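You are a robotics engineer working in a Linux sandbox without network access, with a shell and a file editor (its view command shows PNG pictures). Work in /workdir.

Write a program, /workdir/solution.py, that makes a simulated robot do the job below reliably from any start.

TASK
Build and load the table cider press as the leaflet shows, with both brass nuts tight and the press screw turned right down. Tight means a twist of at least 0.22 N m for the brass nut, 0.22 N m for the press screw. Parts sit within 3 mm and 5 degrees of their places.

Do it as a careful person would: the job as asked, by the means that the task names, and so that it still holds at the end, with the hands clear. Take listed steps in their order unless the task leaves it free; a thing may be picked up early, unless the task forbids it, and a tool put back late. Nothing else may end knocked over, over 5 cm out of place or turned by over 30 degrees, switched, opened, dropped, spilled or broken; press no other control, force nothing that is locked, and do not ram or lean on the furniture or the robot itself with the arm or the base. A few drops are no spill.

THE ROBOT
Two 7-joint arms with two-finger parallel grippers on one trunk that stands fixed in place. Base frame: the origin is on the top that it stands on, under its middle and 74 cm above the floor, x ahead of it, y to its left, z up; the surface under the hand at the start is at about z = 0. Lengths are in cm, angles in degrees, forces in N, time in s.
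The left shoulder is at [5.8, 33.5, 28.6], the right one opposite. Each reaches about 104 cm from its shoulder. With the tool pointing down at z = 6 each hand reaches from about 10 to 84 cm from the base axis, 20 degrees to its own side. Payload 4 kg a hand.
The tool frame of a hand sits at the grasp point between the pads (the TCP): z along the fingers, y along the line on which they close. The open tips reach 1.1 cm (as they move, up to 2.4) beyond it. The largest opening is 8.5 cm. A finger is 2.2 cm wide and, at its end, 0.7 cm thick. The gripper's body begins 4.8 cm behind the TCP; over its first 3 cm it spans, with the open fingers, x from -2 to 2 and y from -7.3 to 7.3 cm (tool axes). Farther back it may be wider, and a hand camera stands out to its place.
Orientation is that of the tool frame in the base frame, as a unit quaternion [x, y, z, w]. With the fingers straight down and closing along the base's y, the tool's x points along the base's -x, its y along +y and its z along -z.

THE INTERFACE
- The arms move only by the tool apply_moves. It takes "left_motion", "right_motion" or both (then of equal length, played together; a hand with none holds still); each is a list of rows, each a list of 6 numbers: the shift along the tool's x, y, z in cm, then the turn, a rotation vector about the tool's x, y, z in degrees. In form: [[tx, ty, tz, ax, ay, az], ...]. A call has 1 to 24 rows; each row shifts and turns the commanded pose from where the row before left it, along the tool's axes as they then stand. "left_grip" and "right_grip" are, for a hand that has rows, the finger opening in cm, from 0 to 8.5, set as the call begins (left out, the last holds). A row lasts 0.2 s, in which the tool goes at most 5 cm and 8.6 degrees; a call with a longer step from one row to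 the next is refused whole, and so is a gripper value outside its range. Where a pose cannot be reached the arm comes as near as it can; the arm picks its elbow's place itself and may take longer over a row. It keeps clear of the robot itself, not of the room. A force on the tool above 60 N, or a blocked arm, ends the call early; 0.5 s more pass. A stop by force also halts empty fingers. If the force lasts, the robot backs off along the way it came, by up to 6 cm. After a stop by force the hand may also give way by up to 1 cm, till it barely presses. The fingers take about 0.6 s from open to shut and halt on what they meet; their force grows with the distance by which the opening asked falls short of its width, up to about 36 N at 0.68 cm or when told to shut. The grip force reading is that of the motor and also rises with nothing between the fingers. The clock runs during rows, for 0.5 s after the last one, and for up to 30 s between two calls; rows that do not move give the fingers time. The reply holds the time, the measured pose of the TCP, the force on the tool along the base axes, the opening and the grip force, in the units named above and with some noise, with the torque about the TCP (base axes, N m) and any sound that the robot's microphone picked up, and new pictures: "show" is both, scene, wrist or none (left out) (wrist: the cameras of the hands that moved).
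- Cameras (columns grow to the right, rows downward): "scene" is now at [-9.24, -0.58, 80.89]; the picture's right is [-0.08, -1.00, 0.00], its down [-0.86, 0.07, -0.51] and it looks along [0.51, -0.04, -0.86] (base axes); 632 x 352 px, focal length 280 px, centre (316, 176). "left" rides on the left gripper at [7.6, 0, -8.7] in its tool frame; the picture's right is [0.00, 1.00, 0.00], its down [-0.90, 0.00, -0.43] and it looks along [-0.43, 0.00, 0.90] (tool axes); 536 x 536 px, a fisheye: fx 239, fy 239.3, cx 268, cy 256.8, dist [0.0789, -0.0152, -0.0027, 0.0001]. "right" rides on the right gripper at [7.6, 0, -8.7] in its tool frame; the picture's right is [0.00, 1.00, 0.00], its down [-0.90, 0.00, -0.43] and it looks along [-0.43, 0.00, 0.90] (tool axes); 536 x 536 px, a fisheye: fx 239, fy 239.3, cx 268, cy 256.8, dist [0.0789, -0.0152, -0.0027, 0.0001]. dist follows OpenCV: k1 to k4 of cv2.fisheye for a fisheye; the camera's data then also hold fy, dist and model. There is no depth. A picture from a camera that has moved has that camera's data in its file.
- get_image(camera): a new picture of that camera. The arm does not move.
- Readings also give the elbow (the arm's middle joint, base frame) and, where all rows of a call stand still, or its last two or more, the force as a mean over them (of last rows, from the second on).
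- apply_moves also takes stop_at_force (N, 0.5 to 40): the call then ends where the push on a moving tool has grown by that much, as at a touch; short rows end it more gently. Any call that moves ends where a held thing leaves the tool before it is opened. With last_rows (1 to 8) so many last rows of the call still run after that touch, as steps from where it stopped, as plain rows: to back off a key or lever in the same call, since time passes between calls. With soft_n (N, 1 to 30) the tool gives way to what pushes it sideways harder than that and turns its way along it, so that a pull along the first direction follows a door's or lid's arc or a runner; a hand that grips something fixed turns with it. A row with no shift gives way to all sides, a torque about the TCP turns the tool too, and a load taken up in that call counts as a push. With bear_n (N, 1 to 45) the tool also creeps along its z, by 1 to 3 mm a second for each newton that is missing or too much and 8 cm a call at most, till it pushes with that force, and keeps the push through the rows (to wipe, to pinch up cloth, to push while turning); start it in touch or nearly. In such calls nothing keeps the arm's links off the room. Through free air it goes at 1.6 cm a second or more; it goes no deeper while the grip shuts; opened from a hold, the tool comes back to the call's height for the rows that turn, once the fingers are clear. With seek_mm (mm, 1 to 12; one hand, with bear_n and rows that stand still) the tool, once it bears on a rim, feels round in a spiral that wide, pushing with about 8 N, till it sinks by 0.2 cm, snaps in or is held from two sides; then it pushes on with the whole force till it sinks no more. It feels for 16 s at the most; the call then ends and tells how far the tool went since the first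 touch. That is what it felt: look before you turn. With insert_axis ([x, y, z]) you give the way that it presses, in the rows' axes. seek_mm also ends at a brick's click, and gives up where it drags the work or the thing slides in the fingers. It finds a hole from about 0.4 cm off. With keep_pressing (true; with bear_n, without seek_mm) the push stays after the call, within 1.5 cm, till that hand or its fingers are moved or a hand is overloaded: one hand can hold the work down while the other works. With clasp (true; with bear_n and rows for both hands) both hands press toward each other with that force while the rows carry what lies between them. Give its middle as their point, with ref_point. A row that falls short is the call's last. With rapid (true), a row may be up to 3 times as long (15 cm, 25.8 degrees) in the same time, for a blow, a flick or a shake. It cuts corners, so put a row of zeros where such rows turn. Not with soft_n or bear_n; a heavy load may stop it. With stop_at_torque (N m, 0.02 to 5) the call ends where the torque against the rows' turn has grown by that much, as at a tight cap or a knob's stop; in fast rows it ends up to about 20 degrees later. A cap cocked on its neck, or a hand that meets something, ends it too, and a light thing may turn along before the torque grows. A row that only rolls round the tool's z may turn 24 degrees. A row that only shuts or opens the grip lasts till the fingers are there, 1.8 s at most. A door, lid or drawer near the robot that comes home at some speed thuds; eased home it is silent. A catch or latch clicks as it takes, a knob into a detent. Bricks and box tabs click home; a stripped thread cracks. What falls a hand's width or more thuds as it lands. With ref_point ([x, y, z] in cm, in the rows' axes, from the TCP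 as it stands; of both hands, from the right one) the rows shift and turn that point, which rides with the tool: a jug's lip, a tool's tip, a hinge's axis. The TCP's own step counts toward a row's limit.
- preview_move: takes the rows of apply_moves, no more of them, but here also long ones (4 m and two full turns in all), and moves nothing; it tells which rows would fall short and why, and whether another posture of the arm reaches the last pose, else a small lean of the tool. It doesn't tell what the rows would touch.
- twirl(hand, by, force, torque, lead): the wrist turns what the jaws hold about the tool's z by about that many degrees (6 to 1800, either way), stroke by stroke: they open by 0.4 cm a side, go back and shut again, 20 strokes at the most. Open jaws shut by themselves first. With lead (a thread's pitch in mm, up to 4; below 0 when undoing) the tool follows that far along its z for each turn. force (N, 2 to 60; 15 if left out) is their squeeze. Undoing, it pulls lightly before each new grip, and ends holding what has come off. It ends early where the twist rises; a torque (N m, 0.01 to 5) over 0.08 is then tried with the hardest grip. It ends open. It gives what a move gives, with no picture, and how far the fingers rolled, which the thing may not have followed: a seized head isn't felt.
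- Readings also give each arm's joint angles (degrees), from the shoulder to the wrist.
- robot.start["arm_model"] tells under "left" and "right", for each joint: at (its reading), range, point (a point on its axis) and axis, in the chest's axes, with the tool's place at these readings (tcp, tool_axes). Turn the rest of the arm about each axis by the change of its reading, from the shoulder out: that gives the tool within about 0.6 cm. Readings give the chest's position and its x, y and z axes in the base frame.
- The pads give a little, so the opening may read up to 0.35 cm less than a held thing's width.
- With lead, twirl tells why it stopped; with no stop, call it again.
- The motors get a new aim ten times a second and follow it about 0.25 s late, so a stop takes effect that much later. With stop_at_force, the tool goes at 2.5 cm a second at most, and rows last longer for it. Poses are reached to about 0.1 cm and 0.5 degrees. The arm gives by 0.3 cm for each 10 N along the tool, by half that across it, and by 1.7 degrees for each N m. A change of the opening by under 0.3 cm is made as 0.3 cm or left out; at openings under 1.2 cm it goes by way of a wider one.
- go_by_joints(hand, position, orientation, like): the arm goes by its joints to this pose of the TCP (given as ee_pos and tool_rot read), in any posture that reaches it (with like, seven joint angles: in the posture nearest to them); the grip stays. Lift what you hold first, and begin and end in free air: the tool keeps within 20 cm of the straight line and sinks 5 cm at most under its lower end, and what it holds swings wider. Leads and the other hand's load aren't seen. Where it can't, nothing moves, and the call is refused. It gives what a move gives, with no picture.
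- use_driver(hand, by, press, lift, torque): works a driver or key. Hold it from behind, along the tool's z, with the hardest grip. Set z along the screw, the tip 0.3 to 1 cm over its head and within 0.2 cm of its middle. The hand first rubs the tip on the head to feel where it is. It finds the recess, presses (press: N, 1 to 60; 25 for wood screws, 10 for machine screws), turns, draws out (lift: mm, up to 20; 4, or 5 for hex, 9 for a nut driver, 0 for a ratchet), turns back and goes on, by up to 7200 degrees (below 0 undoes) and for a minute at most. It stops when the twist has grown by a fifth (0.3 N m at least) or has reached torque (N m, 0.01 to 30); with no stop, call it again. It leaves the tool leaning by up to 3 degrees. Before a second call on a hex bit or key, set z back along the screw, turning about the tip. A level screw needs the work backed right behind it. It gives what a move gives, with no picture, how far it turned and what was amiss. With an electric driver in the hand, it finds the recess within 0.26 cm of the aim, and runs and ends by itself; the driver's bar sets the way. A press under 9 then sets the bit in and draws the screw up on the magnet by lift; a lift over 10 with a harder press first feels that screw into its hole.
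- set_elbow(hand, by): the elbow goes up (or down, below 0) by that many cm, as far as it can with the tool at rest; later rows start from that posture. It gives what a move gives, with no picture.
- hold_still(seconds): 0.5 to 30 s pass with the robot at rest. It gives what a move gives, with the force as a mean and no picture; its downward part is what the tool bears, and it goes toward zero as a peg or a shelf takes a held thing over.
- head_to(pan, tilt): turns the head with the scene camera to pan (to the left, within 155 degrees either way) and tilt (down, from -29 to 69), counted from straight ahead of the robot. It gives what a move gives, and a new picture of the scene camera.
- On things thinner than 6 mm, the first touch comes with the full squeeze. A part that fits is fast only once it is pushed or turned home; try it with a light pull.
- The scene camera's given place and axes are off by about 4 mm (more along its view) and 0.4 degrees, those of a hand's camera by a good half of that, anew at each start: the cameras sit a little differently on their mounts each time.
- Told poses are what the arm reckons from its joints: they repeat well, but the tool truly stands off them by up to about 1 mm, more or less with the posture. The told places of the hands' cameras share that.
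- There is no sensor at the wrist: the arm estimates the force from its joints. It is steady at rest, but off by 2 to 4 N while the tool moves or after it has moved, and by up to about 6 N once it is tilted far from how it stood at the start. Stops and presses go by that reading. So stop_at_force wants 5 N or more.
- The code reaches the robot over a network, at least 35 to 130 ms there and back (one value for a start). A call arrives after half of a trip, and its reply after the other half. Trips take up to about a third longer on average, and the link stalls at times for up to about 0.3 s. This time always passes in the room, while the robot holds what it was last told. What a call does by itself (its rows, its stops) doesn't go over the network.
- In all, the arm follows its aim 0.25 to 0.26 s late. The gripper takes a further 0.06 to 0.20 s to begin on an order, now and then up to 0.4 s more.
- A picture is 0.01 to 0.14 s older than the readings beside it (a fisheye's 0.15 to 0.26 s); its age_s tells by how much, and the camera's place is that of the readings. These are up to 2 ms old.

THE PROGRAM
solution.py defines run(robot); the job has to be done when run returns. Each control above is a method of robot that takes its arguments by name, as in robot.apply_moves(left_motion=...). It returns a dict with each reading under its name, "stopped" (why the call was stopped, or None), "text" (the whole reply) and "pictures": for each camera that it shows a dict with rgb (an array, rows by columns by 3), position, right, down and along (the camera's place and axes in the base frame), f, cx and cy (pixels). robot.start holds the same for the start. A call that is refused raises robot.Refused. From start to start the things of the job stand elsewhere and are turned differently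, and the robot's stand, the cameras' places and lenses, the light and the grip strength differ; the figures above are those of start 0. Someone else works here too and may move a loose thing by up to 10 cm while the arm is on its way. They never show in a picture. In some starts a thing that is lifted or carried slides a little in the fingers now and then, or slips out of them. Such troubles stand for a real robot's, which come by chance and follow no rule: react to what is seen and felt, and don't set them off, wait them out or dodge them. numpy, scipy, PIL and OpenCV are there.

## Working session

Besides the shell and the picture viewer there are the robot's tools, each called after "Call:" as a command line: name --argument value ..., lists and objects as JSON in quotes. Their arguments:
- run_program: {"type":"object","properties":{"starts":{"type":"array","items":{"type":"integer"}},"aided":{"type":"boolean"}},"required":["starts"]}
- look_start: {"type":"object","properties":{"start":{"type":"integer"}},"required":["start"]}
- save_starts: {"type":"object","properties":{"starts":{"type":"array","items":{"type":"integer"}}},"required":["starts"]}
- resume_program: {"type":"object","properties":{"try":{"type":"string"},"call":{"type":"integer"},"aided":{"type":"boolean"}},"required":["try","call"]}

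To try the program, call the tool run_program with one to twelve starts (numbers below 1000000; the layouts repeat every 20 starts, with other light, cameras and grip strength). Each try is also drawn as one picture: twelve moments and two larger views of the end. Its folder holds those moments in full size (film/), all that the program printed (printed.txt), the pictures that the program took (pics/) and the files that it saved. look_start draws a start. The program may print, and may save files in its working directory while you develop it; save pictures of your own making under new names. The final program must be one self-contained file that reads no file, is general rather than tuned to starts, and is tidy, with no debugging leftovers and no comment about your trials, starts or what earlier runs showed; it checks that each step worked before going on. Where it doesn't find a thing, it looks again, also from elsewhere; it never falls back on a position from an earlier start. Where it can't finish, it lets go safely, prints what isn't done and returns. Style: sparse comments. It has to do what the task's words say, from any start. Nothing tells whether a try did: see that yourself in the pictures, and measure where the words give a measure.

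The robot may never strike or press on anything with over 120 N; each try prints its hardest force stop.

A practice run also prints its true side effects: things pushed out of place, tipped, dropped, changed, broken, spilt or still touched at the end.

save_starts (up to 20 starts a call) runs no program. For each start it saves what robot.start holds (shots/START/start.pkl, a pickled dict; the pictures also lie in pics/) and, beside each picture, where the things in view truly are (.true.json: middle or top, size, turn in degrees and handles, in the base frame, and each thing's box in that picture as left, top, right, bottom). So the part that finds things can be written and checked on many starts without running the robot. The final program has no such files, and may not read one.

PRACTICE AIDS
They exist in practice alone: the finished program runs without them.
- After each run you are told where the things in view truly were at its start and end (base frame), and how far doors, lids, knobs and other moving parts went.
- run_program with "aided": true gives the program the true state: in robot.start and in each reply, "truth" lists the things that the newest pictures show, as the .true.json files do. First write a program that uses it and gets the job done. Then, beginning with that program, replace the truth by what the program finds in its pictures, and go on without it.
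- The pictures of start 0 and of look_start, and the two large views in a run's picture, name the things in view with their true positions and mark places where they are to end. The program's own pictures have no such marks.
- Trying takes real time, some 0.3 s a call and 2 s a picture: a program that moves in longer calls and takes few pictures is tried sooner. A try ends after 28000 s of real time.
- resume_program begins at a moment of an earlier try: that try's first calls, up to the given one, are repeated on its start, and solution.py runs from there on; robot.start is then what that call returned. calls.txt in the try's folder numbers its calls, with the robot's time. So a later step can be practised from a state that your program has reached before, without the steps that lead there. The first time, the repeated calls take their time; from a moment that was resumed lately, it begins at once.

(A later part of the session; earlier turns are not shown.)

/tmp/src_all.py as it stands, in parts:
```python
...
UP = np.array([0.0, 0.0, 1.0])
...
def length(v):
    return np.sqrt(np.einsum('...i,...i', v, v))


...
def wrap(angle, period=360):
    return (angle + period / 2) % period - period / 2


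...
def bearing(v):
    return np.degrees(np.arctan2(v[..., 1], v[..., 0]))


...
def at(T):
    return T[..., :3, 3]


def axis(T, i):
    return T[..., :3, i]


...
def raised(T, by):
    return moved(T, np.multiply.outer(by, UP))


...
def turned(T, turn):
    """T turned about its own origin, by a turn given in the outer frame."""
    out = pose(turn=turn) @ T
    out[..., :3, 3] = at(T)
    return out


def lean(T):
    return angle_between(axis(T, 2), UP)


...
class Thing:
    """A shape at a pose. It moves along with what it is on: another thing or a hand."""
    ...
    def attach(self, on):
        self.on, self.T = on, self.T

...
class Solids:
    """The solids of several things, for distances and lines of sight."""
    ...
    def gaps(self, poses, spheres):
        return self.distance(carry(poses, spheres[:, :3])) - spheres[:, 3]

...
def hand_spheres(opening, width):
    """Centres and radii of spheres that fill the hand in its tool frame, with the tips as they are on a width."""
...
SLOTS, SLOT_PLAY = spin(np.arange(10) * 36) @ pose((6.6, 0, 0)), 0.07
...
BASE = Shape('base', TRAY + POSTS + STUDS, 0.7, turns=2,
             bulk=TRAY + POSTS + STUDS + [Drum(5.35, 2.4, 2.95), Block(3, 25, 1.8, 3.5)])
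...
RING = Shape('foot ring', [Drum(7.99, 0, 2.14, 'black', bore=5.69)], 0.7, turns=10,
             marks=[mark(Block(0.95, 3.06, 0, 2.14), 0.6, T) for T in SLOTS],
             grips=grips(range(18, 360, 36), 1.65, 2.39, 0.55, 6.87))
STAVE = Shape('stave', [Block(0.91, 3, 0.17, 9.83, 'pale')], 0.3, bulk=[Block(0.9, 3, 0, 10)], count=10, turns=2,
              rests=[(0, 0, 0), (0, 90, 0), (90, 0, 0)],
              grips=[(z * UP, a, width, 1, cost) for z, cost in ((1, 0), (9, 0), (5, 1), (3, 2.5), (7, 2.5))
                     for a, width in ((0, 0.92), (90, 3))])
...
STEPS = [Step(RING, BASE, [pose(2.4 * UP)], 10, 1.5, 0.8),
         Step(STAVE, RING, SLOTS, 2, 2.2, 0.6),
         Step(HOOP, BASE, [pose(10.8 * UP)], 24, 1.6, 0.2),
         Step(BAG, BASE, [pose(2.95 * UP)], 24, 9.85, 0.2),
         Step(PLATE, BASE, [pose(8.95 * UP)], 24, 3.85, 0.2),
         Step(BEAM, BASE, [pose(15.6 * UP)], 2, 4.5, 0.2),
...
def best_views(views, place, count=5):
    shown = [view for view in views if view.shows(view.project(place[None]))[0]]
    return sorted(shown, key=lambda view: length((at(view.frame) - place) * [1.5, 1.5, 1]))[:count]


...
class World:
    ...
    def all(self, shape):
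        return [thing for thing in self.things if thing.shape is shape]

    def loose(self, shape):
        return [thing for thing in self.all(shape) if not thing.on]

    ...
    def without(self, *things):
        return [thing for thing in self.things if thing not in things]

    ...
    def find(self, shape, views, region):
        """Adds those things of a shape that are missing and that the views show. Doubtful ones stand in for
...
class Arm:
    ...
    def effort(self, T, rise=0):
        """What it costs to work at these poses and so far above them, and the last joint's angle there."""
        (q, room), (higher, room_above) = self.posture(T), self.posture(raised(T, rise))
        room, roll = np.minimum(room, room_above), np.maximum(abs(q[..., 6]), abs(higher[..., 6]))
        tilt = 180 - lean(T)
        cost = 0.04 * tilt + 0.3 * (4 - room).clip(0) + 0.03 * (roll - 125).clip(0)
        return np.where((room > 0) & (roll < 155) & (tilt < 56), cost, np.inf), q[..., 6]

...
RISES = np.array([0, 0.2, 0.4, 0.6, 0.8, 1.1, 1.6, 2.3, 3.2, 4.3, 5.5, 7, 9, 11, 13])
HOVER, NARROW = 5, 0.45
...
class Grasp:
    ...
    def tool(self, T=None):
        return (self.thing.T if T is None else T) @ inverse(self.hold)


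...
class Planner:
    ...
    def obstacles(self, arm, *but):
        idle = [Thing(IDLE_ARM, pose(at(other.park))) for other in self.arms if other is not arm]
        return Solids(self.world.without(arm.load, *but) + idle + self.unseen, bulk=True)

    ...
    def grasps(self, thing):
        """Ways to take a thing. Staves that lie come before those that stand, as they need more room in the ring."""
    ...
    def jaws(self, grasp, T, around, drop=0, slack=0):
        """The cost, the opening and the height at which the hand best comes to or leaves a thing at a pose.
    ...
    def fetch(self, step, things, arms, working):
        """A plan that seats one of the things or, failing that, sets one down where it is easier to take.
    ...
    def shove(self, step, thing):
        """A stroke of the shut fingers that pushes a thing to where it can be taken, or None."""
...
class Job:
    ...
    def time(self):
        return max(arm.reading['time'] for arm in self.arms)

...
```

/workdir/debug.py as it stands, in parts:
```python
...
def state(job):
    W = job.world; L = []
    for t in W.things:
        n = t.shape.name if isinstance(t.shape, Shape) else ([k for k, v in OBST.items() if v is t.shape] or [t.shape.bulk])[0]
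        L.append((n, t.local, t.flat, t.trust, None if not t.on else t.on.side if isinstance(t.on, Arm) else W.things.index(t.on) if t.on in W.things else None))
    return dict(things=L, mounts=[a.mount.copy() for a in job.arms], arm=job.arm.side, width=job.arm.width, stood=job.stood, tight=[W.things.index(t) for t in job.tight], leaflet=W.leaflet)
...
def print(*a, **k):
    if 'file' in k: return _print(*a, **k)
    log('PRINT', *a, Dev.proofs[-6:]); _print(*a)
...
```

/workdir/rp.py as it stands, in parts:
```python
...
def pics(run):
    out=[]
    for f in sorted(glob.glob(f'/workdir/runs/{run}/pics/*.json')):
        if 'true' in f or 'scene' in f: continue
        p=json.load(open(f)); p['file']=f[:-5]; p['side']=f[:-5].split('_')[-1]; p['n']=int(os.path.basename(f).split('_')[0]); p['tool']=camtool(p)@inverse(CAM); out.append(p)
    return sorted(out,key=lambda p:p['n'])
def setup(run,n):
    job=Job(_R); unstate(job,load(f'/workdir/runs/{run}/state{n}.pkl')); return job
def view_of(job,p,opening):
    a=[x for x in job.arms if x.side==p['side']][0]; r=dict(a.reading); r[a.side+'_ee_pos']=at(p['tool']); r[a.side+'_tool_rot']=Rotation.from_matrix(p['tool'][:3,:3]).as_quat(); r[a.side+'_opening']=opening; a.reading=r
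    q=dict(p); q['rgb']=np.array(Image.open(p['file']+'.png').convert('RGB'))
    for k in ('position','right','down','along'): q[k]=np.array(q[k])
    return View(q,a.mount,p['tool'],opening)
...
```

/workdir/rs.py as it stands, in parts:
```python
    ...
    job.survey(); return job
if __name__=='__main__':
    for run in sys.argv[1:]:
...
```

View /workdir/v/a.png

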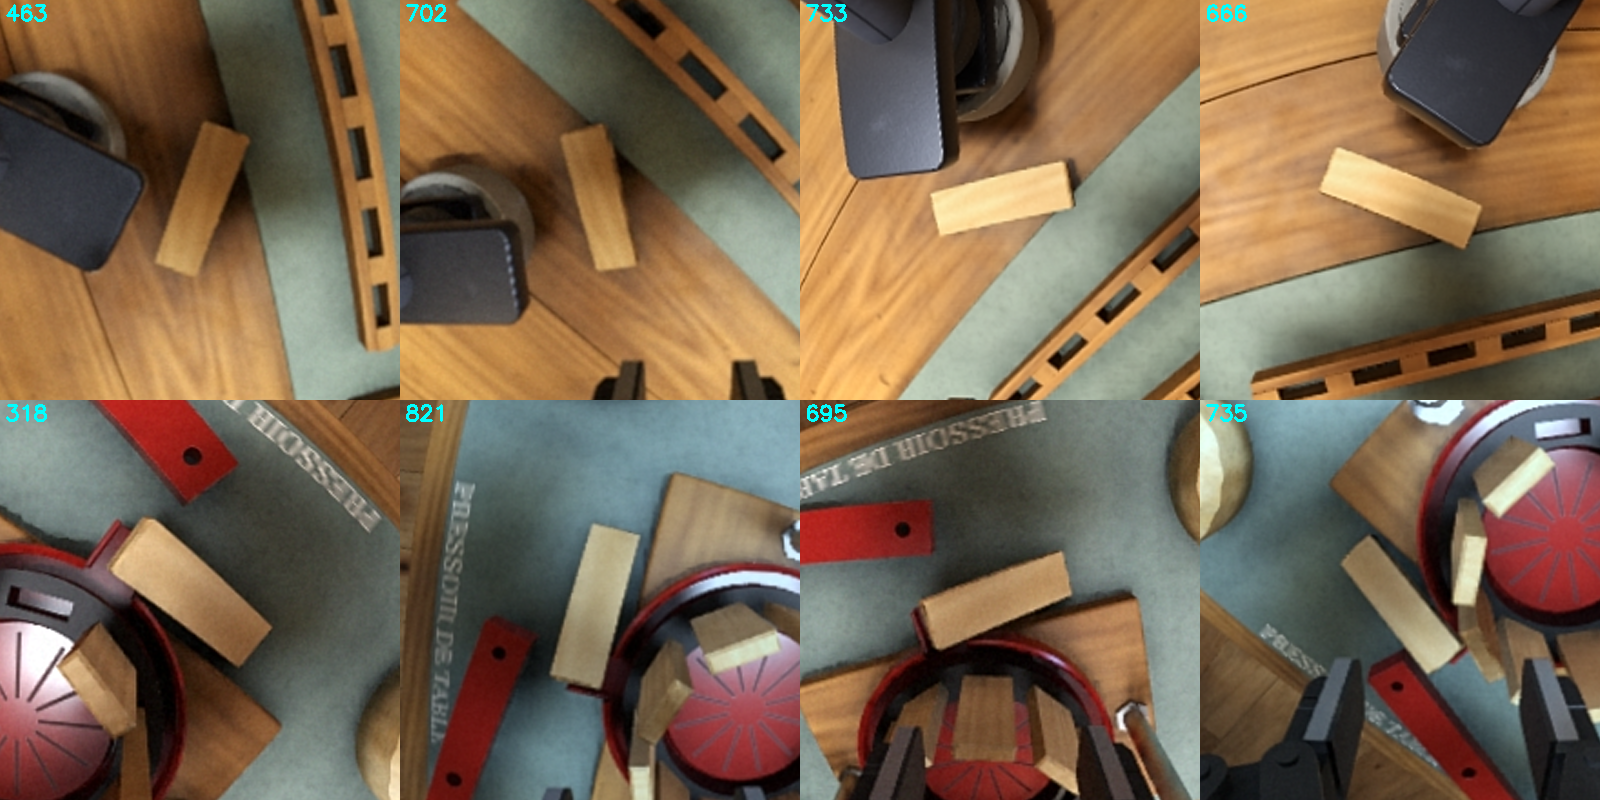

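```bash
cd /workdir; export OMP_NUM_THREADS=1; sleep 20; cat > t129.py <<'E'
from rp import *
import sys,pickle
def make(run,pt,yaw,tru,n0):
    job=setup(run,37); W=job.world; B=W.all(BASE)[0]
    R=W.all(RING)[0]; R.T=B.T@STEPS[0].places[0]; R.T=turned(R.T,UP*wrap(yaw-bearing(axis(R.T,0)))); R.attach(B); R.trust=1
    W.things=W.without(*W.all(STAVE))
    for p in tru:
        k=length(at(R.T@SLOTS)[:,:2]-p).argmin(); W.things.append(Thing(STAVE,SLOTS[k],True,1,R))
    P=[p for p in pics(run) if p['n']>n0][:32]; V=[view_of(job,p,2.7) for p in P]
    V=best_views(V,np.array(pt),6); W.find(STAVE,V,(np.array(pt[:2]),22))
    pickle.dump(state(job),open(f'/workdir/runs/{run}/state999.pkl','wb'))
if __name__=='__main__':
  if sys.argv[1]=='129': make('028_start129',(10.3,2,1.1),99,[(48.7,-5),(47.5,-12.7),(37,-11.1),(39.9,-13.9),(49.4,-9.1),(43.9,-14.6),(38.1,-3.4),(45.8,-2.2),(36.3,-7)],420)
  else: make('028_start139',(60.4,3.8,3.8),136,[(52.7,4.9),(54.5,-5.7),(43.3,0),(55.7,2),(45.1,3.6),(44,-4.1),(56.4,-2),(46.9,-6.9),(48.7,5.5)],470)
E
cat > u129.py <<'E'
from rp import *
import sys
job=setup('028_start'+sys.argv[1],999); W=job.world; P=job.planner; step=STEPS[1]
for s in W.loose(STAVE): print(s.middle,s.trust,s.flat,axis(s.T,2),axis(s.T,0))
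s=max(W.loose(STAVE),key=trust); out=[]
for g in P.grasps(s):
    T=g.tool()
    for arm in job.arms:
        e=arm.effort(T,HOVER)[0]
        if np.isfinite(e):
            around=P.obstacles(arm,s); line=raised(T,RISES); h=hand_spheres(g.width+NARROW,g.width); G=around.gaps(line,h); m=(G-.1*h[:,3]); r,k=np.unravel_index(m.argmin(),m.shape)
            own=Solids([s],bulk=True).gaps(line,h).min()
            out.append((-m.min(),f"{arm.side} {at(T).round(1)} t{180-float(lean(T)):.0f} b{float(bearing(axis(T,0))):.0f} w{g.width} e{float(e):.1f} jaws {P.jaws(g,s.T,around)[0]:.1f} gap {G[r,k]:.2f} rise {RISES[r]} {h[k].round(1).tolist()} own {own:.2f}"))
for o in sorted(out)[:7]: print(o[1])
t=time.time(); p=P.fetch(step,[s],job.arms,job.arm); print('plan',p and (p.cost,p.arm.side,at(p.grasp.tool()),180-lean(p.grasp.tool()),p.seat.middle,lean(p.seat.T)),time.time()-t)
t=time.time(); k=P.shove(step,s); print('shove',k and (k.cost,k.arm.side,at(k.start),at(k.end),180-lean(k.start)),time.time()-t)
E
while pgrep -f "rs.py 028" >/dev/null; do sleep 1; done; grep -i "stave\|Error" /tmp/rs129.txt | tail -3; (python3 t129.py 129 && python3 u129.py 129) > /tmp/o1 2>&1 & (python3 t129.py 139 && python3 u129.py 139) > /tmp/o2 2>&1; wait; cat /tmp/o1; echo; cat /tmp/o2
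```

```text
   stave [34.6 28.8  6.2] 0.66
   stave [10.3  2.   1.1] 0.63
   stave [13.8 37.8  0.5] 0.66
[10.27  1.99  1.29] 0.6085811018542225 False [-0.18  0.98  0.08] [-0.    0.08 -1.  ]
left [11.1 -2.7  2.8] t36 b-79 w3 e2.2 jaws inf gap 0.15 rise 5.5 [-0.5, 3.4, -2.9, 2.0] own 0.22
left [11.2 -2.9  2.7] t45 b-79 w3 e2.6 jaws inf gap 0.29 rise 0.0 [0.0, 0.0, -31.0, 5.2] own 0.22
left [9.5 5.9 3.7] t1 b-79 w3 e1.0 jaws inf gap -0.27 rise 0.0 [0.0, 0.0, -11.0, 4.8] own 0.22
left [11.1 -2.5  2.8] t24 b-79 w3 e1.8 jaws inf gap -0.66 rise 4.3 [-0.5, 3.4, -2.9, 2.0] own 0.22
left [10.8 -1.   2.5] t52 b-79 w3 e2.8 jaws inf gap -1.04 rise 0.0 [8.3, 0.0, -10.0, 3.2] own 0.21
left [11.2 -3.   2.5] t52 b-79 w3 e2.8 jaws inf gap -0.89 rise 0.4 [0.0, 0.0, -31.0, 5.2] own 0.22
left [10.8 -0.9  2.7] t45 b-79 w3 e2.6 jaws inf gap -1.25 rise 5.5 [-0.5, 3.4, -2.9, 2.0] own 0.21
plan None 0.3072540760040283
shove (np.float64(13.496396153163108), 'right', array([9.3 , 9.35, 4.06]), array([10.59,  4.52,  4.06]), np.float64(23.99999999999997)) 6.33954381942749

[60.18  4.32  2.48] 0.3646282334897368 False [-0.67  0.74  0.07] [-0.03  0.06 -1.  ]
right [62.   2.2  4. ] t36 b133 w3 e2.4 jaws inf gap 0.04 rise 0.0 [0.5, -3.4, -2.9, 2.0] own 0.21
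left [63.   1.1  3.9] t12 b-48 w3 e1.6 jaws inf gap -0.20 rise 0.0 [0.8, 2.1, 1.4, 0.4] own 0.21
right [63.   1.1  3.9] t12 b-48 w3 e0.5 jaws inf gap -0.20 rise 0.0 [0.8, 2.1, 1.4, 0.4] own 0.21
right [63.   1.1  3.9] t12 b132 w3 e0.5 jaws inf gap -0.20 rise 0.0 [-0.8, -2.1, 1.4, 0.4] own 0.21
right [63.2  0.9  4. ] t24 b132 w3 e1.5 jaws inf gap -0.21 rise 0.0 [-0.8, -2.1, 0.8, 0.4] own 0.21
right [63.4  0.7  4. ] t36 b133 w3 e2.6 jaws inf gap -0.22 rise 0.0 [-0.8, -2.1, 0.8, 0.4] own 0.21
right [61.9  2.4  4. ] t24 b132 w3 e1.3 jaws inf gap -0.08 rise 0.0 [0.5, -3.4, -2.9, 2.0] own 0.21
plan None 1.2878034114837646
shove None 31.319876194000244
```

```bash
cd /workdir; ls; wc -l src/* solution.py; cat u129.py
```

```text
__pycache__
ba.py
build.sh
c1.py
c10.py
c11.py
c12.py
c13.py
c14.py
c15.py
c2.py
c3.py
c4.py
c5.py
c6.py
c7.py
c8.py
c9.py
cal.pkl
cal0.pkl
caml.pkl
cams.pkl
d.pkl
data.py
debug.py
dev.py
e1.py
e2.py
e3.py
e30.py
e31.py
e32.py
e4.py
e5.py
ed.py
f1.py
f2.py
inst.pkl
lib0.py
lib1.py
m1.py
m2.py
m3.py
m4.py
meas.py
mock.py
mont.py
mos.py
n1.py
n2.py
n3.py
n4.py
n5.py
n6.py
n7.py
nc.py
old
pics
q1.py
q10.py
q11.py
q12.py
q2.py
q3.py
q4.py
q5.py
q6.py
q7.py
q8.py
q9.py
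rp.py
rs.py
runs
s1.py
s2.py
s3.py
s4.py
s5.py
s6.py
s7.py
s8.py
s9.py
shots
show.py
solution.py
src
st
st118.py
start0
t1.py
t118.py
t129.py
t2.py
t3.py
t4.py
t5.py
u129.py
util.py
v
x1.py
x10.py
x11.py
x12.py
x2.py
x22.py
x23.py
x26.py
x3.py
x4.py
x5.py
x6.py
x7.py
x8.py
x9.py
xl.py
xt.py
y1.py
y2.py
y3.py
y4.py
y5.py
y6.py
y7.py
y8.py
y9.py
z1.py
z2.py
z3.py
z4.py
z5.py
   137 src/10_geometry.py
   206 src/20_shapes.py
    77 src/25_kit.py
   327 src/30_vision.py
   254 src/40_world.py
   181 src/50_arm.py
   269 src/60_plan.py
   489 src/70_job.py
  1940 solution.py
  3880 total
from rp import *
import sys
job=setup('028_start'+sys.argv[1],999); W=job.world; P=job.planner; step=STEPS[1]
for s in W.loose(STAVE): print(s.middle,s.trust,s.flat,axis(s.T,2),axis(s.T,0))
s=max(W.loose(STAVE),key=trust); out=[]
for g in P.grasps(s):
    T=g.tool()
    for arm in job.arms:
        e=arm.effort(T,HOVER)[0]
        if np.isfinite(e):
            around=P.obstacles(arm,s); line=raised(T,RISES); h=hand_spheres(g.width+NARROW,g.width); G=around.gaps(line,h); m=(G-.1*h[:,3]); r,k=np.unravel_index(m.argmin(),m.shape)
            own=Solids([s],bulk=True).gaps(line,h).min()
            out.append((-m.min(),f"{arm.side} {at(T).round(1)} t{180-float(lean(T)):.0f} b{float(bearing(axis(T,0))):.0f} w{g.width} e{float(e):.1f} jaws {P.jaws(g,s.T,around)[0]:.1f} gap {G[r,k]:.2f} rise {RISES[r]} {h[k].round(1).tolist()} own {own:.2f}"))
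for o in sorted(out)[:7]: print(o[1])
t=time.time(); p=P.fetch(step,[s],job.arms,job.arm); print('plan',p and (p.cost,p.arm.side,at(p.grasp.tool()),180-lean(p.grasp.tool()),p.seat.middle,lean(p.seat.T)),time.time()-t)
t=time.time(); k=P.shove(step,s); print('shove',k and (k.cost,k.arm.side,at(k.start),at(k.end),180-lean(k.start)),time.time()-t)
```

```bash
cd /workdir; cat src/60_plan*
```

```text
# ---------------------------------------------------------------- planning

PITCHES = np.array([0, 12, -12, 24, -24, 36, -36, 45, -45, 52, -52])
RISES = np.array([0, 0.2, 0.4, 0.6, 0.8, 1.1, 1.6, 2.3, 3.2, 4.3, 5.5, 7, 9, 11, 13])
HOVER, NARROW = 5, 0.45
IDLE_ARM = Obstacle([Drum(9, -3, 50)])
Plan = collections.namedtuple('Plan', 'cost arm grasp seat')
Stroke = collections.namedtuple('Stroke', 'cost arm thing start end')


class Seat(Thing):
    """A pose that a part is to take, in the press or on a free spot."""

    def __init__(self, shape, T, on=None, entry=0, drop=0.2, cost=0):
        super().__init__(shape, T, on=on)
        self.entry, self.drop, self.cost = entry, drop, cost
        self.above = 11.5 if shape is STAVE and on else entry + 3.5


class Grasp:
    """A thing's pose in the tool frame, and the width between the jaws."""

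    def __init__(self, thing, hold, width, cost=0):
        self.thing, self.hold, self.width, self.cost = thing, hold, width, cost

    def tool(self, T=None):
        return (self.thing.T if T is None else T) @ inverse(self.hold)


def tightness(gaps, radii):
    cost = 0.3 * (1 - gaps / (0.8 + 0.5 * radii)).clip(0) ** 2
    return np.where(gaps > 0.1 * radii, cost, np.inf).sum(-1)


def by_post(thing, base):
    return abs((thing.middle - at(base.T)) @ axis(base.T, 1)) < 2


class Planner:
    def __init__(self, world, arms):
        self.world, self.arms = world, arms
        self.unseen, self.failed = [Thing(Obstacle([Block(400, 400, 0, 26)]), pose())], []

    def obstacles(self, arm, *but):
        idle = [Thing(IDLE_ARM, pose(at(other.park))) for other in self.arms if other is not arm]
        return Solids(self.world.without(arm.load, *but) + idle + self.unseen, bulk=True)

    def tried(self, tool):
        return sum(length(at(T) - at(tool)) < 1 and length(turn_of(inverse(T) @ tool)) < 20 for T in self.failed)

    def seats(self, step):
        """The places of a step that are still open, in every turn that the part may have. The staves next to
        the posts come first, as the fingers have room there only while the neighbours are missing."""
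        anchor, base = self.world.all(step.on)[0], self.world.all(BASE)[0]
        filled = [thing.middle for thing in self.world.seated(step.shape)]
        seats = [Seat(step.shape, T @ turn, anchor, step.entry, step.drop)
                 for T in step.places for turn in alike(step.shape, step.turns)]
        seats = [seat for seat in seats if all(length(seat.middle - place) > 2.5 for place in filled)]
        return [seat for seat in seats if by_post(seat, base)] or seats

    def spots(self, thing, stood):
        """Roomy places on the mat where a thing can be set down: best upright, else lying or as it is held."""
        shape, mat = thing.shape, self.world.all(MAT)[0]
        places = carry(mat.T, mesh(range(-42, 43, 3), range(-12, 13, 3), [MAT_TOP]))
        others = Solids(self.world.without(thing, mat, *self.world.all(TABLE)), bulk=True)
        room = others.distance(places + UP / 2, 25) - shape.size
        costs = np.where(room > 1, 0.4 * (8 - room).clip(0) + 0.02 * length(places - thing.middle), np.inf)
        ways = [(rest @ T, lean(rest) / 7, 0.2) for rest in shape.rests[shape is SCREW:]
                for T in alike(shape, shape.turns if 45 < lean(rest) < 135 else 1)]
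        ways += [(down((0, 0, 0), 0) @ thing.local, 40, 2.3)] * isinstance(thing.on, Arm)
        seats = [Seat(shape, stood, entry=4, drop=1.1)] * bool(shape is SCREW and lean(stood) < 45)
        for _ in range(6):
            best = costs.argmin()
            for (T, cost, drop), yaw in itertools.product(ways, range(0, 360, 30)):
                hull = carry(spin(yaw) @ T, shape.hull)
                foot = (hull.min(0) + hull.max(0)) / 2 * FLAT + hull.min(0) * UP
                seats.append(Seat(shape, moved(spin(yaw) @ T, places[best] - foot), drop=drop, cost=cost + costs[best]))
            costs[length(places - places[best]) < 7] = np.inf
        return seats

    def grasps(self, thing):
        """Ways to take a thing. Staves that lie come before those that stand, as they need more room in the ring."""
        later = 8 * (thing.shape is STAVE and abs(thing.T[2, 2]) > 0.7)
        for point, angle, width, bite, cost in thing.shape.grips:
            site, across = carry(thing.T, point[None])[0], thing.T[:3, :3] @ heading(angle)
            setbacks = sum(length(at(T) - site) < 3 for T in self.failed)
            for y in [across, -across] * bool(abs(across[2]) < 0.65 and setbacks < 4):
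                frame, z, tip = pose(site), unit(y * y[2] - UP), finger_tip(width)
                frame[:3, :3] = np.column_stack([np.cross(y, z), y, z])
                tools = frame @ pitch(PITCHES) @ pose((bite - tip) * UP)
                corners = carry(tools, mesh((-1.15, 1.15), (-width / 2 - 1.2, width / 2 + 1.2), [tip]))
                lifts = (self.world.floor(corners) + 0.13 - corners[..., 2]).max(-1).clip(0)
                for tool in moved(tools, np.outer(lifts, z / z[2]))[corners[..., 2].min(-1) + lifts < site[2] - 0.15]:
                    hold = inverse(tool) @ thing.T
                    unseen = carry(hold, thing.shape.middle[None])[0, 0] < -1.5
                    yield Grasp(thing, hold, width, cost + 5 * abs(y[2]) + 1.5 * unseen + 3 * self.tried(tool) + later)

    def jaws(self, grasp, T, around, drop=0, slack=0):
        """The cost, the opening and the height at which the hand best comes to or leaves a thing at a pose.
        The narrowest opening is only for taking it."""
        line, itself = raised(grasp.tool(T), RISES), Solids([Thing(grasp.thing.shape, T)], bulk=True)
        shut = around.gaps(line, hand_spheres(grasp.width, grasp.width))
        choices = [(np.inf, grasp.width + 0.9, 0)]
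        for gap, cost in [(1.8, 0), (0.9, 0.6)] + [(NARROW, 3)] * (not drop):
            hand = hand_spheres(grasp.width + gap, grasp.width)
            if min(choices)[0] > cost and itself.gaps(line, hand).min() > 0:
                gaps = np.minimum.accumulate(np.minimum(shut, around.gaps(line, hand))[::-1])[::-1]
                costs = (cost + tightness(gaps + slack, hand[:, 3]) + 1.5 * RISES)[RISES <= drop]
                choices.append((costs.min(), grasp.width + gap, RISES[costs.argmin()]))
        return min(choices)

    def best(self, grasps, seats, arms, working):
        """The cheapest way to bring one of the things to one of the seats, or None."""
        if not grasps or not seats:
            return None
        holds = np.array([inverse(grasp.hold) for grasp in grasps])
        starts, ends = np.array([grasp.thing.T for grasp in grasps]) @ holds, np.array([seat.T for seat in seats])
        i, j = np.nonzero(axis(holds, 2) @ ends[:, 2, :3].T < -0.55)
        basic = np.array([grasp.cost + 6 * (grasp.thing.trust < SURE) for grasp in grasps])[i] + \
            np.array([seat.cost for seat in seats])[j]
        costs = []
        for arm in arms:
            (taking, roll), (leaving, last) = arm.effort(starts, HOVER), arm.effort(ends[j] @ holds[i], seats[0].above)
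            taking = np.zeros(1) if arm.load else taking + 0.003 * abs(roll - arm.roll)
            costs.append(basic + taking[i] + leaving + 0.003 * abs(last - roll[i]) + (arm is not working))
        around = functools.lru_cache(None)(self.obstacles)

        @functools.lru_cache(None)
        def take(arm, grasp):
            return 0 if arm.load else self.jaws(grasp, grasp.thing.T, around(arm, grasp.thing))[0]

        best, costs = Plan(np.inf, None, None, None), np.array(costs)
        for a, k in zip(*np.unravel_index(np.argsort(costs, None), costs.shape)):
            cost, arm, grasp, seat = costs[a, k], arms[a], grasps[i[k]], seats[j[k]]
            if cost >= best.cost - 0.3:
                break
            cost += take(arm, grasp)
            if cost < best.cost - 0.3:
                cost += self.jaws(grasp, seat.T, around(arm, grasp.thing), seat.drop)[0]
                if cost < best.cost:
                    best = Plan(cost, arm, grasp, seat)
        return best if best.arm else None

    def fetch(self, step, things, arms, working):
        """A plan that seats one of the things or, failing that, sets one down where it is easier to take.
        One that blocks a seat comes first."""
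        seats = self.seats(step)
        things = [thing for thing in things if any(length(seat.middle - thing.middle) < 2 for seat in seats)] or things
        plan = self.best([grasp for thing in things for grasp in self.grasps(thing)], seats, arms, working)
        if plan and plan.grasp.thing.trust >= SURE:
            return plan
        detours = [self.detour(step, thing, arms, working) for thing in things if thing.trust >= SURE or not plan]
        return min(filter(None, detours), key=first, default=plan)

    def detour(self, step, thing, arms, working):
        """A plan that sets the thing down, on a spot from which it can be seated or else set down more upright."""
        grasps, stood, plans = list(self.grasps(thing)), thing.T, []
        spots, next_spots = self.spots(thing, stood), self.spots(thing, stood)
        while len(plans) < 10 and (plan := self.best(grasps, spots, arms, working)):
            thing.T = plan.seat.T
            there = list(self.grasps(thing))
            onward = (self.best(there, self.seats(step), self.arms, plan.arm)
                      or self.best(there, next_spots, self.arms, plan.arm))
            thing.T = stood
            if onward and onward.seat.on:
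                return plan
            plans.append(plan._replace(cost=plan.cost + 20 + (onward.cost if onward else 50)))
            for spot in spots:
                if abs(np.diag(inverse(spot.T) @ plan.seat.T)).min() > 0.7:
                    spot.cost += 20 if length(spot.middle - plan.seat.middle) < 2 else 1
        return min(plans, key=first, default=None)

    def shove(self, step, thing):
        """A stroke of the shut fingers that pushes a thing to where it can be taken, or None."""
        stood, hull, middle, hand, strokes = thing.T, thing.hull, thing.middle, hand_spheres(0, 0), []
        others = Solids(self.world.without(thing), bulk=True)
        table = np.vstack([hull, self.world.all(MAT)[0].hull, *[arm.shoulder for arm in self.arms]])
        table = cv2.convexHull(np.float32(table[:, :2]))
        yaw, tilt = mesh(range(0, 360, 30), PITCHES[:7]).T
        tools = down((0, 0, 0), yaw) @ pitch(tilt) @ pose(-finger_tip(0) * UP)
        tools = raised(tools, 0.15 + 1.15 * np.sin(np.radians(abs(tilt))))
        for way, far in itertools.product(heading(np.arange(0, 360, 15)), (4, 8)):
            line = np.outer(range(far + 1), way)
            gaps = others.distance(hull + line[:, None]).min(-1)
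            off_table = cv2.pointPolygonTest(table, (middle + line[-1])[:2].tolist(), False) < 0
            if off_table or gaps.min() < min(gaps[0], 0) - 0.2:
                continue
            behind = ((middle - hull) @ way)[abs((hull - middle) @ np.cross(UP, way)) < 1.5].max() + 2
            line = middle * FLAT + np.outer(np.arange(far + 2) - behind, way)
            line[:, 2] = self.world.floor(line[:, None] + 1.4 * heading(np.arange(8) * 45)).max()
            thing.T = moved(stood, far * way)
            onward = line[0, 2] < middle[2] and self.detour(step, thing, self.arms, None)
            thing.T = stood
            for arm in self.arms * bool(onward):
                costs = arm.effort(moved(tools, line[[0, -1], None]), HOVER)[0].sum(0)
                around, itself = self.obstacles(arm, thing), Solids([thing], bulk=True)
                for i in np.argsort(costs)[:np.isfinite(costs).sum()]:
                    start, end = moved(tools[i], line[[0, -1]])
                    path = np.vstack([raised(start, RISES), between(start, end), raised(end, RISES)])
                    gaps = around.gaps(path, hand).min(0) - 0.4 * (hand[:, 3] - hand[0, 3])
                    cost = tightness(gaps, hand[:, 3]) + costs[i] + onward.cost
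                    if np.isfinite(cost) and itself.gaps(path[:len(RISES)], hand).min() > 0.2 and not self.tried(start):
                        strokes.append(Stroke(cost, arm, thing, start, end))
                        break
        return min(strokes, key=first, default=None)

    def vantage(self, arm, poses, costs):
        """The cheapest of the poses that is free and in reach, and its cost."""
        effort, roll = arm.effort(poses)
        costs, around = costs + effort + 0.004 * abs(roll - arm.roll), self.obstacles(arm)
        for i in np.argsort(costs)[:np.isfinite(costs).sum()]:
            if around.gaps(poses[i], arm.spheres(8.5)).min() > 2 and not self.tried(poses[i]):
                return poses[i], costs[i]
        return None, np.inf

    def outlook(self, arm, place, height):
        """A pose from which the hand's camera looks down on a place."""
        yaw, tilt, back, rise = mesh(range(0, 360, 30), (0, 15, 30), (0, 6, 12, 18, 26, 34), (0, 5, 10, 16)).T
        eyes = place * FLAT + np.outer(height + rise, UP) + np.outer(back, arm.inward(down(place, 0)))
        poses = down(eyes, yaw) @ pitch(tilt) @ pose(-CAMERA)
        return self.vantage(arm, poses, 0.15 * (back + rise) + 0.04 * angle_between(place - eyes, axis(poses, 2)))

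    def peek(self, arm, grasp):
        """A pose on the way down to a grasp that clears all loose things and gives a view of the thing."""
        tool, place = grasp.tool(), grasp.thing.middle
        rise, back, pull = mesh((4, 7, 10, 14, 19, 25), (7, 3, 0, -4), (0, 6, 12)).T
        shifts = np.outer(rise, UP) - np.outer(back, unit(axis(tool, 0) * FLAT)) + np.outer(pull, arm.inward(tool))
        poses = moved(tool, shifts + HOVER * UP)
        aside = angle_between(place - at(poses @ pose(CAMERA)), axis(tool, 2))
        costs = np.where(aside < 33, 0.1 * (rise + pull - back) + 0.5 * (15.5 - at(poses)[:, 2]).clip(0), np.inf)
        return min(self.vantage(arm, poses, costs - 100), self.outlook(arm, place, 28), key=operator.itemgetter(1))[0]

    def route(self, arm, goal, opening):
        """Up, across and down again, as low as keeps clear of everything; the way is bent where it has to be."""
        ends, spheres, around = np.array([arm.T, goal]), arm.spheres(opening), self.obstacles(arm)
        hang = (at(ends)[:, 2:] - carry(ends, spheres[:, :3])[..., 2] + spheres[:, 3]).max()
        near = np.minimum(around.gaps(ends, spheres).min(-1) - 0.2, 0.05)
        across = np.diff(at(ends), axis=0)[0] * FLAT

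        def corners(height, bow):
            tops = []
            for end in ends:
                top = raised(end, max(height + hang, at(ends)[:, 2].max() * (height == 0), at(end)[2]) - at(end)[2])
                pulled = moved(top, np.outer(range(0, 30, 2), arm.inward(top)))
                tops.append(at(pulled[np.argmax(arm.posture(pulled)[1] > min(0.3, arm.posture(end)[1] - 0.01))]))
            return np.array([tops[0], (tops[0] + tops[1]) / 2 + bow * unit(np.cross(UP, across)), tops[1]])

        def judged(places):
            path = arm.sweep([at(ends[0]), *places, at(goal)], goal)
            away = length((at(path) - at(ends)[:, None]) * FLAT)
            turn = length(turn_of(inverse(ends)[:, None] @ path))
            margin = np.minimum((near[:, None] + 0.4 * away + 0.04 * turn).min(0), 2)
            spare = np.minimum(arm.posture(path)[1] + 0.7 - min(0, arm.posture(ends[0])[1]),
                               around.gaps(path, spheres).min(-1) - margin)
            return spare.min() + 0.02 * spare.clip(max=0).sum(), places, path

        heights = [0] * bool(length(across) < 13) + [13.5, 17, 20.5, 24, 29, 34]
        ways = sorted(mesh(heights, (0, 10, -10, 20, -20)).tolist(), key=lambda way: way[0] + 0.6 * abs(way[1]))
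        best, random = (-np.inf, None, None), np.random.default_rng(0)
        for way in ways + [None] * 200:
            places = corners(*way) if way else best[1] + random.normal(0, 3, (3, 3)) * (random.random((3, 1)) < 0.6)
            best = max(best, judged(places), key=first)
            if best[0] >= 0:
                break
        if best[0] < -1.5:
            raise Trouble('no free way for the hand')
        return best[2]
```

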